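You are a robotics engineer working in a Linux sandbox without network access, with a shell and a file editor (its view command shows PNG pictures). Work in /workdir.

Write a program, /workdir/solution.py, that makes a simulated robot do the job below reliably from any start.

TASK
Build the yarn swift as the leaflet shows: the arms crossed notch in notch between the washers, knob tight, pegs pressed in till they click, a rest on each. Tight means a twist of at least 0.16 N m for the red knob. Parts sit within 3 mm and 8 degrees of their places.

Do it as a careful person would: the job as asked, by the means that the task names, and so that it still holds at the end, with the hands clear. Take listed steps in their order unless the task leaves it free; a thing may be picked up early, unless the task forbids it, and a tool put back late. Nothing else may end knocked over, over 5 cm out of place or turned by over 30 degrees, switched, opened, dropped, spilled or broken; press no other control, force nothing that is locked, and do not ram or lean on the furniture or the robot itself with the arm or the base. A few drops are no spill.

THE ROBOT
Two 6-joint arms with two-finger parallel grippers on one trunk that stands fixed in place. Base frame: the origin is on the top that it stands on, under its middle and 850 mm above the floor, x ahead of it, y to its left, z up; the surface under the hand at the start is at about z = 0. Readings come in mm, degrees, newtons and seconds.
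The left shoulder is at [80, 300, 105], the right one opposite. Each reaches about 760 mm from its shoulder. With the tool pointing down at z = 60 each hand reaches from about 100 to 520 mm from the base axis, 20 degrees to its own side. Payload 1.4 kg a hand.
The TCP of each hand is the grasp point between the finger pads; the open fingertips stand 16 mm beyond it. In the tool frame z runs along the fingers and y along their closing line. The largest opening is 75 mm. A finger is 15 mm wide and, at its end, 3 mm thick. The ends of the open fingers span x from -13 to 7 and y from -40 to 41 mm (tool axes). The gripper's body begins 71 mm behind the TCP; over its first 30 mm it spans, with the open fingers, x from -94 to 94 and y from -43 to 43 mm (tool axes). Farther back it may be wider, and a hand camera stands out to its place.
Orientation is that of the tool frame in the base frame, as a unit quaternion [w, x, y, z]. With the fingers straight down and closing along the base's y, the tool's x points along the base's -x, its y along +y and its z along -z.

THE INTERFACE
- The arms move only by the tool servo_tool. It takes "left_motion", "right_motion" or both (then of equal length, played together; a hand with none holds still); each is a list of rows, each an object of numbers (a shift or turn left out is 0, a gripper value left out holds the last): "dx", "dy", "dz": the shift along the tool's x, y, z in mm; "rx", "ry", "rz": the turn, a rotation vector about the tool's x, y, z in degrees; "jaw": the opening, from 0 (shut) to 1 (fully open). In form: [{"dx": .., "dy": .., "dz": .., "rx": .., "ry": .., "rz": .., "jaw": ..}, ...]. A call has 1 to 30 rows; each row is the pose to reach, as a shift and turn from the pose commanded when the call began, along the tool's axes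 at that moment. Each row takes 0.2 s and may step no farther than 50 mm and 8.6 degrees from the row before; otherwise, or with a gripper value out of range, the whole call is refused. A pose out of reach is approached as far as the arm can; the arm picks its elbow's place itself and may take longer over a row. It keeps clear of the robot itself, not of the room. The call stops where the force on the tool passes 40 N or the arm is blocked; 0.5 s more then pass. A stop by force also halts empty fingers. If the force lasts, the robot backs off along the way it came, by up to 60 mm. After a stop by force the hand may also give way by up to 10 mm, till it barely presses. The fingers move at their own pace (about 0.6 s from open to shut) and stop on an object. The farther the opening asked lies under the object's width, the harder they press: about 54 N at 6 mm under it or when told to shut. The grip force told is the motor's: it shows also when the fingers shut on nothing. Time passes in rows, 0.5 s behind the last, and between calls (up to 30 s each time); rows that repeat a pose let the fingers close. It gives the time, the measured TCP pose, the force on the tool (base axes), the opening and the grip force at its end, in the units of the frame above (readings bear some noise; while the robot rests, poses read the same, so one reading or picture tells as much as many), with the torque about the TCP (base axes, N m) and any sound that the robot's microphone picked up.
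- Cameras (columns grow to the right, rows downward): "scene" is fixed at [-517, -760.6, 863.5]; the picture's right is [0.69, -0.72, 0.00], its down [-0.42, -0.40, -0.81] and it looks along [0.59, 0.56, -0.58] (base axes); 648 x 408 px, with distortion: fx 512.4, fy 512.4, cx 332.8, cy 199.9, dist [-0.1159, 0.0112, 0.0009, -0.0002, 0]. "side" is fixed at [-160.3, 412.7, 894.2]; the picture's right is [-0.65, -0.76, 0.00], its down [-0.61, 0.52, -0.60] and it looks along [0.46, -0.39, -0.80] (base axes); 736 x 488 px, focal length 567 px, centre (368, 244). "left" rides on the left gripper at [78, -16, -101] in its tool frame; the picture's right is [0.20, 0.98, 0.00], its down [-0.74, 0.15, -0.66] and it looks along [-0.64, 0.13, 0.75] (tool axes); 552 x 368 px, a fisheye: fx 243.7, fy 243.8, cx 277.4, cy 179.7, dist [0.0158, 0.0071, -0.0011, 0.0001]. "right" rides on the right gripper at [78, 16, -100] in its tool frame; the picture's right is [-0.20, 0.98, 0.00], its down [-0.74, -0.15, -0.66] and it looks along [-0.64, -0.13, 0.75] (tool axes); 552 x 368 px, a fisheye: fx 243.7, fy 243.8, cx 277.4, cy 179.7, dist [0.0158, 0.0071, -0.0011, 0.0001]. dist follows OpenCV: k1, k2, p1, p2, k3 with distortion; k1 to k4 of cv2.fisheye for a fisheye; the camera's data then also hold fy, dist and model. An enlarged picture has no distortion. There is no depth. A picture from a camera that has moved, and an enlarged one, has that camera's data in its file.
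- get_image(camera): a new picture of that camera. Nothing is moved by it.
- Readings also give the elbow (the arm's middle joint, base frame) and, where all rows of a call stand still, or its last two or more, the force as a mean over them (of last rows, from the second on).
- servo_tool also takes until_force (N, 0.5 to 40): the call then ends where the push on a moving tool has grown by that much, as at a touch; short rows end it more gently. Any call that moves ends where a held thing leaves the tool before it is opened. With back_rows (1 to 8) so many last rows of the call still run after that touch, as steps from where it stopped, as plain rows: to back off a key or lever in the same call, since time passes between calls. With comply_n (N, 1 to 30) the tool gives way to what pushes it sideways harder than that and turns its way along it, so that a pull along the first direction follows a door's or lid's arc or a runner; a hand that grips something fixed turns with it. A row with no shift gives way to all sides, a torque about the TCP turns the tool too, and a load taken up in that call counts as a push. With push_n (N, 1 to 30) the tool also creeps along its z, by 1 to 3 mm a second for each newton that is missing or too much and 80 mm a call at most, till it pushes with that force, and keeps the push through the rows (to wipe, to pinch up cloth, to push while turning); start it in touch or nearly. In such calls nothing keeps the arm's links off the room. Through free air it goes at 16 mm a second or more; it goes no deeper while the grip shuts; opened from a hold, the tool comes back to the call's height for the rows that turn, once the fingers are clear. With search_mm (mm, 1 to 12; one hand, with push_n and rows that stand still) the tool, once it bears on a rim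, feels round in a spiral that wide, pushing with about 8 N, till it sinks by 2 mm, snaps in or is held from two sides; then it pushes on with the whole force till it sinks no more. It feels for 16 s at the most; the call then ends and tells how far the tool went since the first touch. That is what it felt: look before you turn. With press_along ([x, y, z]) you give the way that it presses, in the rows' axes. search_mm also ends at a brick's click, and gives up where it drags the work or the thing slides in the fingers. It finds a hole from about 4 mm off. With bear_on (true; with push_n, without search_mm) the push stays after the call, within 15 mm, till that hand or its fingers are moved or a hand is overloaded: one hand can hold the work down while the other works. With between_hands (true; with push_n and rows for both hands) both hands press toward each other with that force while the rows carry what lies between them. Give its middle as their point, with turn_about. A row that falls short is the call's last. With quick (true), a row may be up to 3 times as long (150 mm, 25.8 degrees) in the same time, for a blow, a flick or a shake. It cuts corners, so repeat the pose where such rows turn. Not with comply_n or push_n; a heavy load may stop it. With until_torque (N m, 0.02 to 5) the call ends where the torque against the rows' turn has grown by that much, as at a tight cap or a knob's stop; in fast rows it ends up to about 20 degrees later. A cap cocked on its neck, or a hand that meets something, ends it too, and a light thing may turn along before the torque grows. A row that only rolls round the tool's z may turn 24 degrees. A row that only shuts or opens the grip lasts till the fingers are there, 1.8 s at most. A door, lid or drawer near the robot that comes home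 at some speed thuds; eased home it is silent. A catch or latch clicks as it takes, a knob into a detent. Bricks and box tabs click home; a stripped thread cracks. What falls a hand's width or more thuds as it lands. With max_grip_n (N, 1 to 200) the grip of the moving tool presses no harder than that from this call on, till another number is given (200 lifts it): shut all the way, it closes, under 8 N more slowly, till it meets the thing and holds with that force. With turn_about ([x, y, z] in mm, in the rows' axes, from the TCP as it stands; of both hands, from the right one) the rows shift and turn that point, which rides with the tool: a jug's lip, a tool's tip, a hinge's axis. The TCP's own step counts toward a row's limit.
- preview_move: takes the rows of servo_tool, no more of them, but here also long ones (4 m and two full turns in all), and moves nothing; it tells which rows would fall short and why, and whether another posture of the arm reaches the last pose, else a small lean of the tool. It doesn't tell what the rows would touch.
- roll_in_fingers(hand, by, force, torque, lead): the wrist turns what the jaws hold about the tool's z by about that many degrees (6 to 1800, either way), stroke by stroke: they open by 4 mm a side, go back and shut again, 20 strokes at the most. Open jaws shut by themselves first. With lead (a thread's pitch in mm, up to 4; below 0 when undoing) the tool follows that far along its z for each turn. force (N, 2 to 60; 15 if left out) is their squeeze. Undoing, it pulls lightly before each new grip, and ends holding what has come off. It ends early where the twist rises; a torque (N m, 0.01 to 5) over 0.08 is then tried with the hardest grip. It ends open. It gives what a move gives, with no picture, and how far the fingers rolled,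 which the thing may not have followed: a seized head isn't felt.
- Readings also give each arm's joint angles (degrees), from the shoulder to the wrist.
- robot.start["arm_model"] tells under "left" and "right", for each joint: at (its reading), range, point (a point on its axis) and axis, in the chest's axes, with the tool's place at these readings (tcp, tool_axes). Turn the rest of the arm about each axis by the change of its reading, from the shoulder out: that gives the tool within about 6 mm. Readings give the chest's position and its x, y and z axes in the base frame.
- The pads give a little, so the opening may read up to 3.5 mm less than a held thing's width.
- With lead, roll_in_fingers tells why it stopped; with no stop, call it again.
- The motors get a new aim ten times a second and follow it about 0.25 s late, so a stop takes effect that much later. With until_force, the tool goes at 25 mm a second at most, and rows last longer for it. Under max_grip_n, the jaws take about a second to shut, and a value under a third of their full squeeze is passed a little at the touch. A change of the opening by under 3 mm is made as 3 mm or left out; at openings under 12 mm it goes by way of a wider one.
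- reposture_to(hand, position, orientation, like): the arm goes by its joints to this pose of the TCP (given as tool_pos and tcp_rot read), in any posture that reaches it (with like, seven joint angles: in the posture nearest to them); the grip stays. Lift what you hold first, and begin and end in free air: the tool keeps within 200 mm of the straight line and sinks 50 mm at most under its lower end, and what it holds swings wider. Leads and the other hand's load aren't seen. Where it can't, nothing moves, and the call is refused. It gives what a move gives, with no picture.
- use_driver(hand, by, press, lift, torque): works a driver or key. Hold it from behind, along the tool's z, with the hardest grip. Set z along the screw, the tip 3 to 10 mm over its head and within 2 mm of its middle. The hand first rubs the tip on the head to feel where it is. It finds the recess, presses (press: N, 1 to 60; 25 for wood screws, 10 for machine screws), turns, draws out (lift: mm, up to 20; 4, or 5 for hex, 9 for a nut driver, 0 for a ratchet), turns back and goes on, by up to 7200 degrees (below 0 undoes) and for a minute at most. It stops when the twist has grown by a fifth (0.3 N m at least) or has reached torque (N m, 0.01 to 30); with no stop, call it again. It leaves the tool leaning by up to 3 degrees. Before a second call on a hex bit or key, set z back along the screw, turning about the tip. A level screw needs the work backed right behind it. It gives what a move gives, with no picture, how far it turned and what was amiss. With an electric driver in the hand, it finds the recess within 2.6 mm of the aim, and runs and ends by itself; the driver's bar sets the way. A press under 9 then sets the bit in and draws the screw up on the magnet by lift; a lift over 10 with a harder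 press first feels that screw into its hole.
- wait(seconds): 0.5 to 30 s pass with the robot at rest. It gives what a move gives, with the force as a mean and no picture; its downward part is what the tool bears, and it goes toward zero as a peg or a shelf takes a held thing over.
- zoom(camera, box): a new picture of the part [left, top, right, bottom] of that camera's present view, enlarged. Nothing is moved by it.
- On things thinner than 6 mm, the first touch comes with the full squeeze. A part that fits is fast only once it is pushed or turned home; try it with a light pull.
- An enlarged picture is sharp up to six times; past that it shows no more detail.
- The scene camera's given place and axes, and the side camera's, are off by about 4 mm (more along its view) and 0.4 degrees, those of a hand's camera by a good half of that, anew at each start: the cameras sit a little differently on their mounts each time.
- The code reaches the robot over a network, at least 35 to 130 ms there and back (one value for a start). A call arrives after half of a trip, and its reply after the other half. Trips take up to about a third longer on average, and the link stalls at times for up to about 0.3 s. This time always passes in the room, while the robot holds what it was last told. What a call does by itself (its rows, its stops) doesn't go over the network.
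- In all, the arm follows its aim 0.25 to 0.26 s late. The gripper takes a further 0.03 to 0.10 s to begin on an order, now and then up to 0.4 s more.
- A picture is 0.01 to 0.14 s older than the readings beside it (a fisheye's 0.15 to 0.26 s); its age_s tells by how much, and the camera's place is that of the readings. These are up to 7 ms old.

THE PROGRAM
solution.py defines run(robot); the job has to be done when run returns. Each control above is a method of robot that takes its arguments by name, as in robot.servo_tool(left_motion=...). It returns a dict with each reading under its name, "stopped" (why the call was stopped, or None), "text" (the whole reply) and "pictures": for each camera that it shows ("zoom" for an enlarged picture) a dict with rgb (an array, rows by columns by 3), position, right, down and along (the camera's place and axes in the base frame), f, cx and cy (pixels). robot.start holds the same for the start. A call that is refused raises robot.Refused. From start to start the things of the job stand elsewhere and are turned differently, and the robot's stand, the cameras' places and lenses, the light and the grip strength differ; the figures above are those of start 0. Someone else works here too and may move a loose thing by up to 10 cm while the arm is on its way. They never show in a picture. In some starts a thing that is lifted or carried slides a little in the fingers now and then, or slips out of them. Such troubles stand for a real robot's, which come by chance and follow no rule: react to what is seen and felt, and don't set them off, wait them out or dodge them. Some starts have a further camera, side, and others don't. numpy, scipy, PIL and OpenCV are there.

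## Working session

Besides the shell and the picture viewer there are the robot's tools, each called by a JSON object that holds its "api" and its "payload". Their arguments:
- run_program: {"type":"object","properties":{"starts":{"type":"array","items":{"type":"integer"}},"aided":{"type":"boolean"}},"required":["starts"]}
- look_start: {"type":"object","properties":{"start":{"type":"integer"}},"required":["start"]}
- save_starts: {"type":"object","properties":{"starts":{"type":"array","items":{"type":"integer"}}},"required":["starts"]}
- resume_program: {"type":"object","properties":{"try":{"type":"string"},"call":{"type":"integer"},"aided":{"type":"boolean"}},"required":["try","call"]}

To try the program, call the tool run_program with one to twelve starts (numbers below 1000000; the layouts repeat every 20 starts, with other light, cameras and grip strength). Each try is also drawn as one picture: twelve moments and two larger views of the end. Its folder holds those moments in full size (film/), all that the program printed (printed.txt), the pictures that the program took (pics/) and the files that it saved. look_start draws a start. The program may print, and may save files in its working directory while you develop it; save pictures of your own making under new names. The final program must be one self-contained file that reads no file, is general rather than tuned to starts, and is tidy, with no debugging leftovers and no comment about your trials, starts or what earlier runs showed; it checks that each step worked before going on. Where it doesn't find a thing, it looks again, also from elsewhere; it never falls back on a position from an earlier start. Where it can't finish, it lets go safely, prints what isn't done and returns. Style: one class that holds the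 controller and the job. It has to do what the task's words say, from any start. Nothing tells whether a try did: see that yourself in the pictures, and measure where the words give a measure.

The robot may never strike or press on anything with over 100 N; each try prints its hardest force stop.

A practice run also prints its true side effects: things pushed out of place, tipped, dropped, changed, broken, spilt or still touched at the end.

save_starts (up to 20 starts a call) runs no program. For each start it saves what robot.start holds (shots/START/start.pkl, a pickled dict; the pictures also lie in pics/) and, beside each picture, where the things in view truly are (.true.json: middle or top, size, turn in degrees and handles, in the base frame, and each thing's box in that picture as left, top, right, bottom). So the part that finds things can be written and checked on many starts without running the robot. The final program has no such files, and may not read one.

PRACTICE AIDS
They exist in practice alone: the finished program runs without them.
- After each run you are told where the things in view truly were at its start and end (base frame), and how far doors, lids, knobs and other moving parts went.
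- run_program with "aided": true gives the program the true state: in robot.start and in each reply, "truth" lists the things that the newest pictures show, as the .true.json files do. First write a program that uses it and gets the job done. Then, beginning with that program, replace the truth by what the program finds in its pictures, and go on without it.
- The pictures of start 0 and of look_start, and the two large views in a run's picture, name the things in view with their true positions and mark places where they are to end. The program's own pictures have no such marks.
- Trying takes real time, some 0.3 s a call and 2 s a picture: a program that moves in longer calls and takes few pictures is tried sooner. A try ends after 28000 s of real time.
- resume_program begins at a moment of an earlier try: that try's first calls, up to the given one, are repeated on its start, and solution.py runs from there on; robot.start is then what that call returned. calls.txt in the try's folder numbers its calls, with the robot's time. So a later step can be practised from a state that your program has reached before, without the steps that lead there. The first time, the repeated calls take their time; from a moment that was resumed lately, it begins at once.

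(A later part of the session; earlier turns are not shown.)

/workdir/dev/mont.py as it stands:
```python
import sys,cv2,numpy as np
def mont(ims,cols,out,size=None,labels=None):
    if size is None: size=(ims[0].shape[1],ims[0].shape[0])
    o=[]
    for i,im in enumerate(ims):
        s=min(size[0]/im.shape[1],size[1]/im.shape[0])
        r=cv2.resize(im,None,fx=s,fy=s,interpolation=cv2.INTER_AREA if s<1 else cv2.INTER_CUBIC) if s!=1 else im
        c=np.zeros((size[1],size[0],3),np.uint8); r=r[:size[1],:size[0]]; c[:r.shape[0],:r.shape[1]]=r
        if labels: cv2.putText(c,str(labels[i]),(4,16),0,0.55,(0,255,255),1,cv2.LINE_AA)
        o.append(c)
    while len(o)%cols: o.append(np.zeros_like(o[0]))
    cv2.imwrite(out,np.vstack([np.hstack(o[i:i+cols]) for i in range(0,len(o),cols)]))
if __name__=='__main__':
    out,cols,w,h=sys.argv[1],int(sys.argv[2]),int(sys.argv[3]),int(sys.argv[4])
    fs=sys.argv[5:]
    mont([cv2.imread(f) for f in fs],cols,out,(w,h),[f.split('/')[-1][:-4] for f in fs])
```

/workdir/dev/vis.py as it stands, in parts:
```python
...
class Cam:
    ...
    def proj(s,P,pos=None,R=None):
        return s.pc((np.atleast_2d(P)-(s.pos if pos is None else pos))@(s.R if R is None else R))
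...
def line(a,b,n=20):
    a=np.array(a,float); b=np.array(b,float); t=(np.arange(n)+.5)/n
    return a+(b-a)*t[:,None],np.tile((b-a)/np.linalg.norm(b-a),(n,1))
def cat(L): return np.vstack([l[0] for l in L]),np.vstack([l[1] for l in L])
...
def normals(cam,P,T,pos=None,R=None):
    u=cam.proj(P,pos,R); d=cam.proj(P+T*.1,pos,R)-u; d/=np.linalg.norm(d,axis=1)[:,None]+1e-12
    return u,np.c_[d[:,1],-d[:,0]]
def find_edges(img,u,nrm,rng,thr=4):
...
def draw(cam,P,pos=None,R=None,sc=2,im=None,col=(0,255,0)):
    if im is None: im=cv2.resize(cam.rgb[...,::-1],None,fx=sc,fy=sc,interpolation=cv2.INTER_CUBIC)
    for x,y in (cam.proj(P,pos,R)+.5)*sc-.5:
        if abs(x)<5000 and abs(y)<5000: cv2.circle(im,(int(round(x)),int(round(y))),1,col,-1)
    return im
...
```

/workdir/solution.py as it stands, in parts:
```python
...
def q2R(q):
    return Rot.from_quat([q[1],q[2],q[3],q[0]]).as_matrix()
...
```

View /tmp/v/a.png

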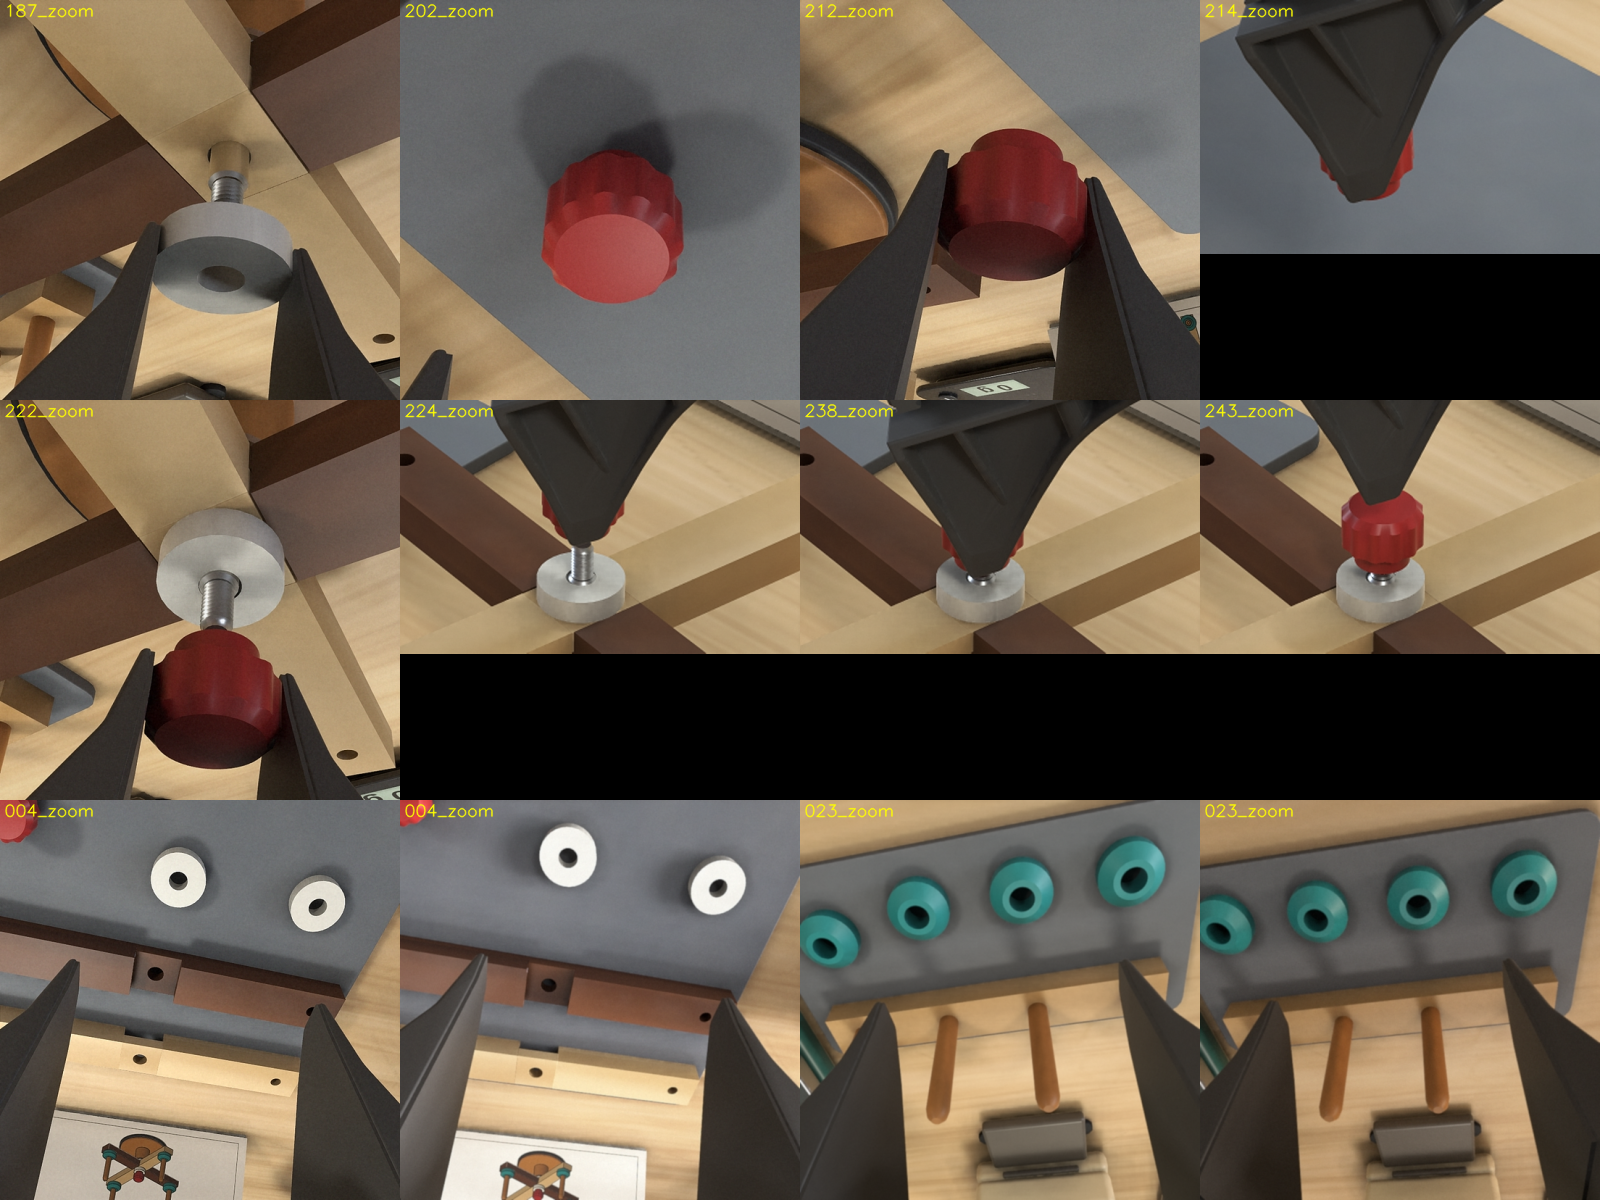

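```bash
cd /workdir
mkdir -p src; python3 - <<'EOF'
import pickle,cv2,numpy as np,sys
sys.path.insert(0,'dev')
from vis import *
from mont import mont
ims=[]
for st in (0,1,6):
    d=pickle.load(open(f'runs/021_start{st}/log.pkl','rb'))
    for e in d['L']:
        if 'zoom' in e:
            h=e['h']; C=Cam(e['zoom']); p=np.array(e['read'][h+'_tool_pos']); R=q2R(e['read'][h+'_tcp_rot'])
            print(st,h,np.round(R.T@(C.pos-p),1),C.f,C.c, e['read'][h+'_width'])
            for s in(-1,1):
                P=np.array([[6.5,s*37.5,z] for z in range(15,-30,-3)]+[[x,s*37.5,15] for x in(-4.5,-2,0,3)])@R.T+p
                u=C.proj(P[0])[0]; im=draw(C,P,sc=3)
                x,y=(u*3).astype(int); im=cv2.copyMakeBorder(im,400,400,400,400,cv2.BORDER_CONSTANT)
                ims.append(im[y+300:y+700,x+200:x+600])
mont(ims,4,'/tmp/v/a.png')
EOF
```

```text
0 left [  78.6  -16.2 -100.2] [584. 584.] [267.6 335.6] 75.0
0 right [  78.4   15.5 -100.8] [584. 584.] [267.6 335.6] 75.0
1 left [  78.5  -16.8 -100.1] [584. 584.] [267.6 335.6] 74.9
1 right [  77.9   15.5 -101. ] [584. 584.] [267.6 335.6] 74.9
6 left [  78.7  -15.7 -100. ] [584. 584.] [267.6 335.6] 75.0
6 right [  78.9   16.  -101. ] [584. 584.] [267.6 335.6] 75.0
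```

View /tmp/v/a.png

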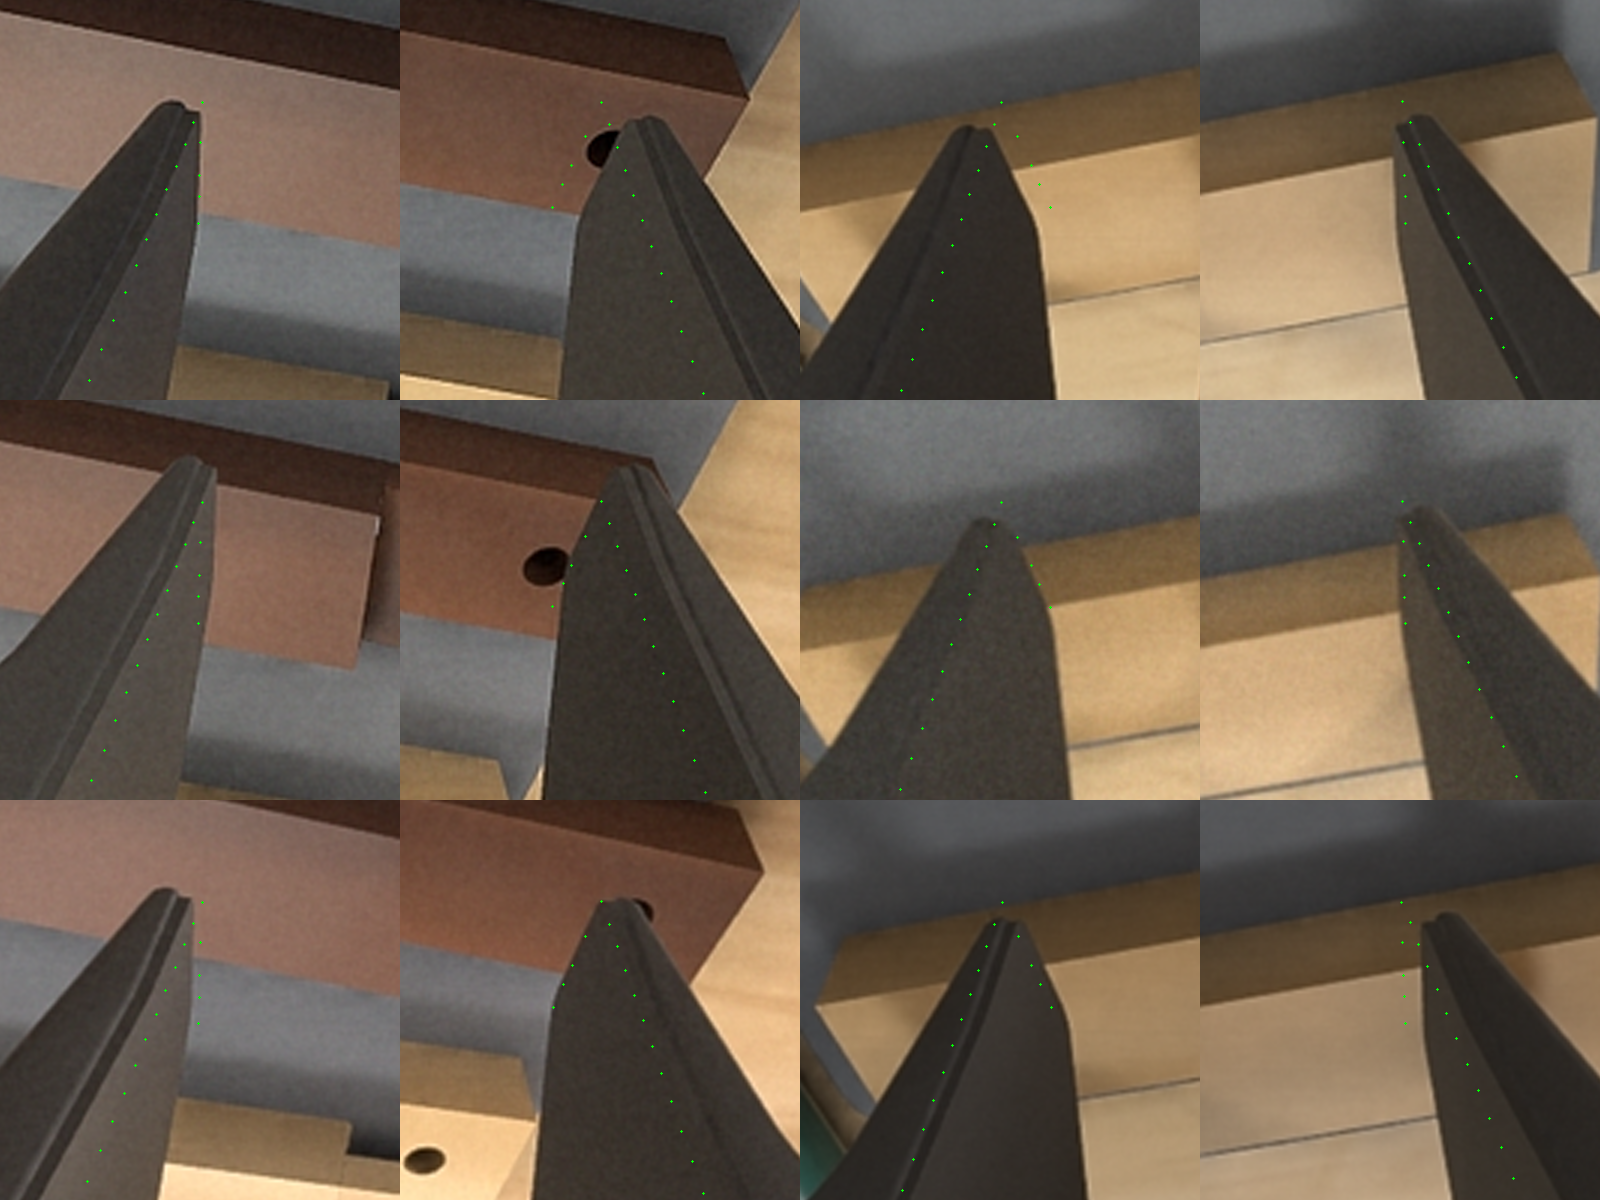

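```bash
cd /workdir; python3 - <<'EOF'
import pickle,cv2,numpy as np,sys
sys.path.insert(0,'dev')
from vis import *
for st in (0,1,6):
    d=pickle.load(open(f'runs/021_start{st}/log.pkl','rb'))
    s=pickle.load(open(f'shots/{st}/start.pkl','rb'))
    for h in ('left','right'):
        C=Cam(s['pictures'][h]); p=np.array(s[h+'_tool_pos']); R=q2R(s[h+'_tcp_rot']); M=R.T@C.R
        print(st,h,'start',np.round(R.T@(C.pos-p),1),np.round(M[:,2],4),C.f,C.c,C.k)
        for e in d['L']:
            if e['h']!=h: continue
            for k in('pic','zoom'):
                if k in e:
                    C=Cam(e[k]); p=np.array(e['read'][h+'_tool_pos']); R=q2R(e['read'][h+'_tcp_rot'])
                    print('   ',e['tag'],k,np.round(R.T@(C.pos-p),1),np.round(Rot.from_matrix(M.T@R.T@C.R).as_rotvec(degrees=True),2),C.pos)
EOF
```

```text
0 left start [  78.6  -15.9 -100.1] [-0.6446  0.1317  0.7531] [243.7 243.8] [277.4 179.7] [ 0.0158  0.0071 -0.0011  0.0001]
    A pic [  78.6  -16.2 -100.2] [ 0.02 -0.03 -0.06] [156.4 282.6 267.3]
    A zoom [  78.6  -16.2 -100.2] [ 0.03 -0.03 -0.06] [156.4 282.6 267.3]
    B pic [  78.2  -16.4 -100.6] [0.06 0.12 0.09] [147.6 190.3 267.9]
    S pic [  78.6  -16.4 -100.4] [-0.04  0.05  0.09] [190.2  96.4 218.1]
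    S2 pic [  78.5  -16.8 -100.4] [-0.05  0.1   0.14] [280.9  85.1 207.8]
    W pic [  78.6  -16.5 -100.2] [-0.04  0.09  0.1 ] [177.1 358.4 139.1]
    D pic [  78.4  -16.3 -100.4] [ 0.05 -0.04  0.15] [334.3 354.6 144.3]
0 right start [  78.8   15.6 -100.8] [-0.6442 -0.1338  0.7531] [243.7 243.8] [277.4 179.7] [ 0.0158  0.0071 -0.0011  0.0001]
    A pic [  78.3   15.5 -100.8] [ 0.11  0.07 -0.08] [ 155.6 -282.4  268.4]
    A zoom [  78.4   15.5 -100.8] [ 0.12  0.07 -0.08] [ 155.5 -282.4  268.4]
    B pic [  78.9   16.1 -100.9] [-0.01 -0.1  -0.16] [ 146.9 -189.7  269.4]
    S pic [  78.4   16.3 -101.2] [ 0.11 -0.06 -0.16] [209.1 -87.8 242.4]
    S2 pic [  78.6   16.3 -100.9] [-0.06  0.05 -0.14] [ 135.7 -181.2  250. ]
    P pic [  78.1   15.9 -101.1] [-0.03 -0.01  0.07] [ 207.9 -274.1  232. ]
    R pic [  78.3   15.8 -101.1] [-0.05  0.01  0.05] [ 141.7 -273.9  149.9]
1 left start [  78.5  -16.  -100.1] [-0.6437  0.1306  0.754 ] [243.7 243.8] [277.4 179.7] [ 0.0158  0.0071 -0.0011  0.0001]
    A pic [  78.5  -16.8 -100.1] [-0.    0.11  0.08] [154.9 281.5 267. ]
    A zoom [  78.5  -16.8 -100.1] [-0.    0.11  0.08] [154.9 281.5 267. ]
    B pic [  77.8  -16.6 -100.1] [ 0.03  0.13 -0.01] [145.6 189.  266.7]
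    S pic [ 77.9 -16.8 -99.9] [-0.01  0.21 -0.03] [189.2  97.2 216.9]
    S2 pic [  78.2  -16.4 -100.1] [-0.03  0.07  0.03] [279.2  86.  208.7]
    W pic [  78.   -16.4 -100.6] [-0.01  0.09  0.06] [179.  361.2 139.1]
    D pic [  78.2  -16.3 -100.2] [-0.07  0.08  0.04] [332.6 356.2 147.3]
1 right start [  77.7   15.8 -101.1] [-0.642  -0.1343  0.7549] [243.7 243.8] [277.4 179.7] [ 0.0158  0.0071 -0.0011  0.0001]
    A pic [  77.9   15.5 -101.1] [ 0.04  0.08 -0.04] [ 156.8 -281.3  268.8]
    A zoom [  77.9   15.5 -101. ] [ 0.06  0.08 -0.04] [ 156.8 -281.3  268.7]
    B pic [  78.2   15.6 -101. ] [0.05 0.04 0.  ] [ 146.2 -190.8  269.7]
    S pic [  78.1   15.6 -100.8] [-0.02  0.07  0.01] [212.9 -89.4 241.8]
    S2 pic [  78.3   16.1 -100.6] [-0.1   0.06 -0.02] [ 137.4 -180.8  253.4]
    P pic [  78.    16.  -100.8] [-0.09  0.06 -0.01] [ 205.2 -274.7  233.6]
    R pic [  78.1   15.7 -100.9] [-0.14  0.01  0.07] [ 141.4 -275.   151.9]
6 left start [  78.7  -16.  -100.1] [-0.6421  0.133   0.755 ] [243.7 243.8] [277.4 179.7] [ 0.0158  0.0071 -0.0011  0.0001]
    A pic [  78.7  -15.7 -100. ] [ 0.01 -0.09 -0.01] [156.4 282.6 267. ]
    A zoom [  78.7  -15.7 -100. ] [ 0.02 -0.09 -0.01] [156.4 282.6 267. ]
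    B pic [  78.5  -16.7 -100.3] [-0.06 -0.03 -0.06] [147.7 188.8 268.2]
    S pic [  78.7  -16.5 -100.1] [-0.08 -0.03 -0.04] [190.2  95.  214.7]
    S2 pic [  78.3  -16.6 -100.3] [ 0.02 -0.15 -0.11] [279.2  85.4 207.2]
    W pic [ 78.7 -16.4 -99.9] [-0.14 -0.13 -0.1 ] [177.2 357.7 138.8]
    D pic [  78.6  -16.9 -100.3] [-0.07 -0.11 -0.12] [332.1 356.7 146.2]
6 right start [  78.6   16.3 -101.2] [-0.6413 -0.1336  0.7556] [243.7 243.8] [277.4 179.7] [ 0.0158  0.0071 -0.0011  0.0001]
    A pic [  78.9   16.  -101. ] [-0.06  0.01 -0.09] [ 156.  -282.   269.4]
    A zoom [  78.9   16.  -101. ] [-0.06  0.01 -0.09] [ 156.  -282.   269.4]
    B pic [  78.8   16.4 -101.1] [-0.11  0.13 -0.04] [ 147.6 -188.5  269.4]
    S pic [  78.4   16.6 -101.1] [-0.02  0.05 -0.04] [212.5 -90.  240.2]
    S2 pic [  78.8   16.2 -101.1] [-0.14  0.04  0.06] [ 135.9 -181.8  250.3]
    P pic [  78.6   16.  -101.1] [-0.05 -0.04 -0.05] [ 204.7 -275.9  232.3]
    R pic [  78.4   16.3 -101. ] [-0.1  -0.01 -0.17] [ 141.2 -273.2  153.5]
```

```bash
cd /workdir; cat > /tmp/v/ft.py <<'EOF'
import pickle,cv2,numpy as np,sys
sys.path.insert(0,'dev')
from vis import *
from mont import mont
cams=[];MOUNT={}
for st in range(10):
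    d=pickle.load(open(f'runs/021_start{st}/log.pkl','rb'))
    for e in d['L']:
        if 'zoom' in e:
            h=e['h']; C=Cam(e['zoom']); p=np.array(e['read'][h+'_tool_pos']); R=q2R(e['read'][h+'_tcp_rot'])
            MOUNT.setdefault(h,[]).append((R.T@(C.pos-p),R.T@C.R)); C.h=h; cams.append(C)
for h in MOUNT:
    MOUNT[h]=(np.mean([m[0] for m in MOUNT[h]],0),Rot.from_matrix(np.array([m[1] for m in MOUNT[h]])).mean().as_matrix()); print(h,MOUNT[h])
for C in cams: C.pos,C.R=MOUNT[C.h]; C.img=cv2.GaussianBlur(C.rgb.astype(np.float32),(0,0),.8)
def model(g,t):
    ax,ay,az,a2x,a2y,bx,bz,cx,cz,dx,y0=g; L=[]
    for s in(-1,1):
        f=lambda x,y,z:np.array([x,s*(37.5+y),z])+t
        A,A2,B,Cc,D=f(ax,ay,az),f(a2x,a2y,-6),f(bx,y0,bz),f(cx,y0,cz),f(dx,y0,0)
        L+=[line(A+(A2-A)*.08,A2,16),line(B+(Cc-B)*.1,B+(Cc-B)*.9,8),line(Cc+(D-Cc)*.1,D,14),line(A+(B-A)*.15,A+(B-A)*.6,4)]
    return cat(L)
g=np.array([6.5,3,15,6.5,8,6.5,15,-4.5,15,-18,0.]); g0=g.copy(); ts=np.zeros((len(cams),3))
# coarse: darkness polarity
for i,C in enumerate(cams):
    best=None
    P,T=model(g,np.zeros(3)); u,n=normals(C,P,T)
    for dx in range(-24,25,1):
        for dy in range(-24,25,1):
            m=(u+[dx,dy]).astype(np.float32)
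            a=cv2.remap(C.img,(m+2*n)[None,:,0].astype('f'),(m+2*n)[None,:,1].astype('f'),1)[0]; b=cv2.remap(C.img,(m-2*n)[None,:,0].astype('f'),(m-2*n)[None,:,1].astype('f'),1)[0]
            sc=(np.minimum(np.linalg.norm(a-b,axis=1),40)*(np.minimum(a.max(1),b.max(1))<95)).mean()
            if best is None or sc>best[0]: best=(sc,dx,dy)
    ts[i]=C.R@np.array([best[1],best[2],0])*135/584
for rng in(8,6,5,4,3,3,2,2):
    D=[]
    for i,C in enumerate(cams):
        P,T=model(g,ts[i]); u,n=normals(C,P,T); off,ok=find_edges(C.img,u,n,rng,3); D.append((u+n*off[:,None],n,ok))
    def f(x):
        g=x[:11]; t=x[11:].reshape(-1,3)
        return np.concatenate([((C.proj(model(g,t[i])[0])-D[i][0])*D[i][1]).sum(1)[D[i][2]] for i,C in enumerate(cams)]+[(g-g0)/3*.5,t.ravel()/2.5*.5])
    r=least_squares(f,np.r_[g,ts.ravel()],loss='soft_l1',f_scale=rng/5,max_nfev=8); g=r.x[:11]; ts=r.x[11:].reshape(-1,3)
    print(rng,np.round(g,2),np.median(np.abs(r.fun)))
print(np.round(ts,1),ts.mean(0),ts.std(0)); print('cam axes std',np.std([C.R.T@t for C,t in zip(cams,ts)],0))
ims=[]
for i,C in enumerate(cams[:8]):
    P,T=model(g,ts[i]); im=draw(C,P,sc=3)
    for k in(0,42):
        x,y=(C.proj(P[k])[0]*3).astype(int); im2=cv2.copyMakeBorder(im,400,400,400,400,cv2.BORDER_CONSTANT); ims.append(im2[y+350:y+650,x+200:x+600])
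mont(ims,4,'/tmp/v/a.png')
EOF
python3 /tmp/v/ft.py
```

```text
left (array([  78.49694089,  -16.02903331, -100.06197583]), array([[ 2.02427306e-01, -7.38370948e-01, -6.43297388e-01],
       [ 9.79297143e-01,  1.52988711e-01,  1.32557763e-01],
       [ 5.40436713e-04, -6.56812605e-01,  7.54053652e-01]]))
right (array([  78.41199919,   15.92237476, -101.14880376]), array([[-2.01941130e-01, -7.38857649e-01, -6.42891246e-01],
       [ 9.79397655e-01, -1.52424271e-01, -1.32465375e-01],
       [-1.19174168e-04, -6.56396386e-01,  7.54416179e-01]]))
8 [  6.37   2.87  14.99   6.05   6.92   5.46  15.56  -5.25  15.2  -18.34
   0.16] 0.29118763715085905
6 [  6.39   2.78  15.89   6.2    6.86   5.76  15.68  -4.96  15.62 -18.68
   0.16] 0.18351171794672372
5 [  6.75   2.48  15.11   6.57   6.42   6.1   14.83  -4.46  14.79 -17.48
  -0.1 ] 0.17647288621848858
4 [  6.79   2.44  15.1    6.59   6.4    6.01  14.8   -4.39  14.76 -17.49
  -0.12] 0.1662139960176433
3 [  6.76   2.44  15.12   6.57   6.4    5.96  14.83  -4.41  14.77 -17.53
  -0.12] 0.16245460107064497
3 [  6.73   2.45  15.16   6.59   6.39   5.97  14.82  -4.4   14.76 -17.52
  -0.12] 0.1646195308426835
2 [  6.69   2.46  15.15   6.56   6.39   5.95  14.88  -4.47  14.78 -17.59
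  -0.11] 0.16033589068262502
2 [  6.68   2.46  15.16   6.56   6.39   5.95  14.86  -4.44  14.78 -17.59
  -0.11] 0.15755478385132274
[[ 2.3  0.9 -3.8]
 [-0.4 -0.6 -2. ]
 [ 2.5  1.4  2.3]
 [-0.7  0.3 -0.2]
 [-0.5 -1.5  0.8]
 [ 0.8  2.1 -3.4]
 [-1.5  1.5  2.7]
 [ 3.4 -0.  -1.8]
 [ 3.7  2.9 -2.2]
 [-0.5  1.1  2.2]
 [-0.9 -0.8  2.3]
 [-0.5 -0.2  1.8]
 [ 0.7 -0.7 -0.8]
 [-1.7  1.3 -0.8]
 [-0.1  0.4 -1.1]
 [-0.8 -2.   1. ]
 [-3.5 -0.5  3.9]
 [-2.  -0.   0.1]
 [ 1.3  0.   0.6]
 [ 0.9 -0.6 -3.2]] [ 0.13099262  0.24683268 -0.08897595] [1.79903659 1.18321798 2.17857908]
cam axes std [1.33231454 1.25332576 2.45242405]
```

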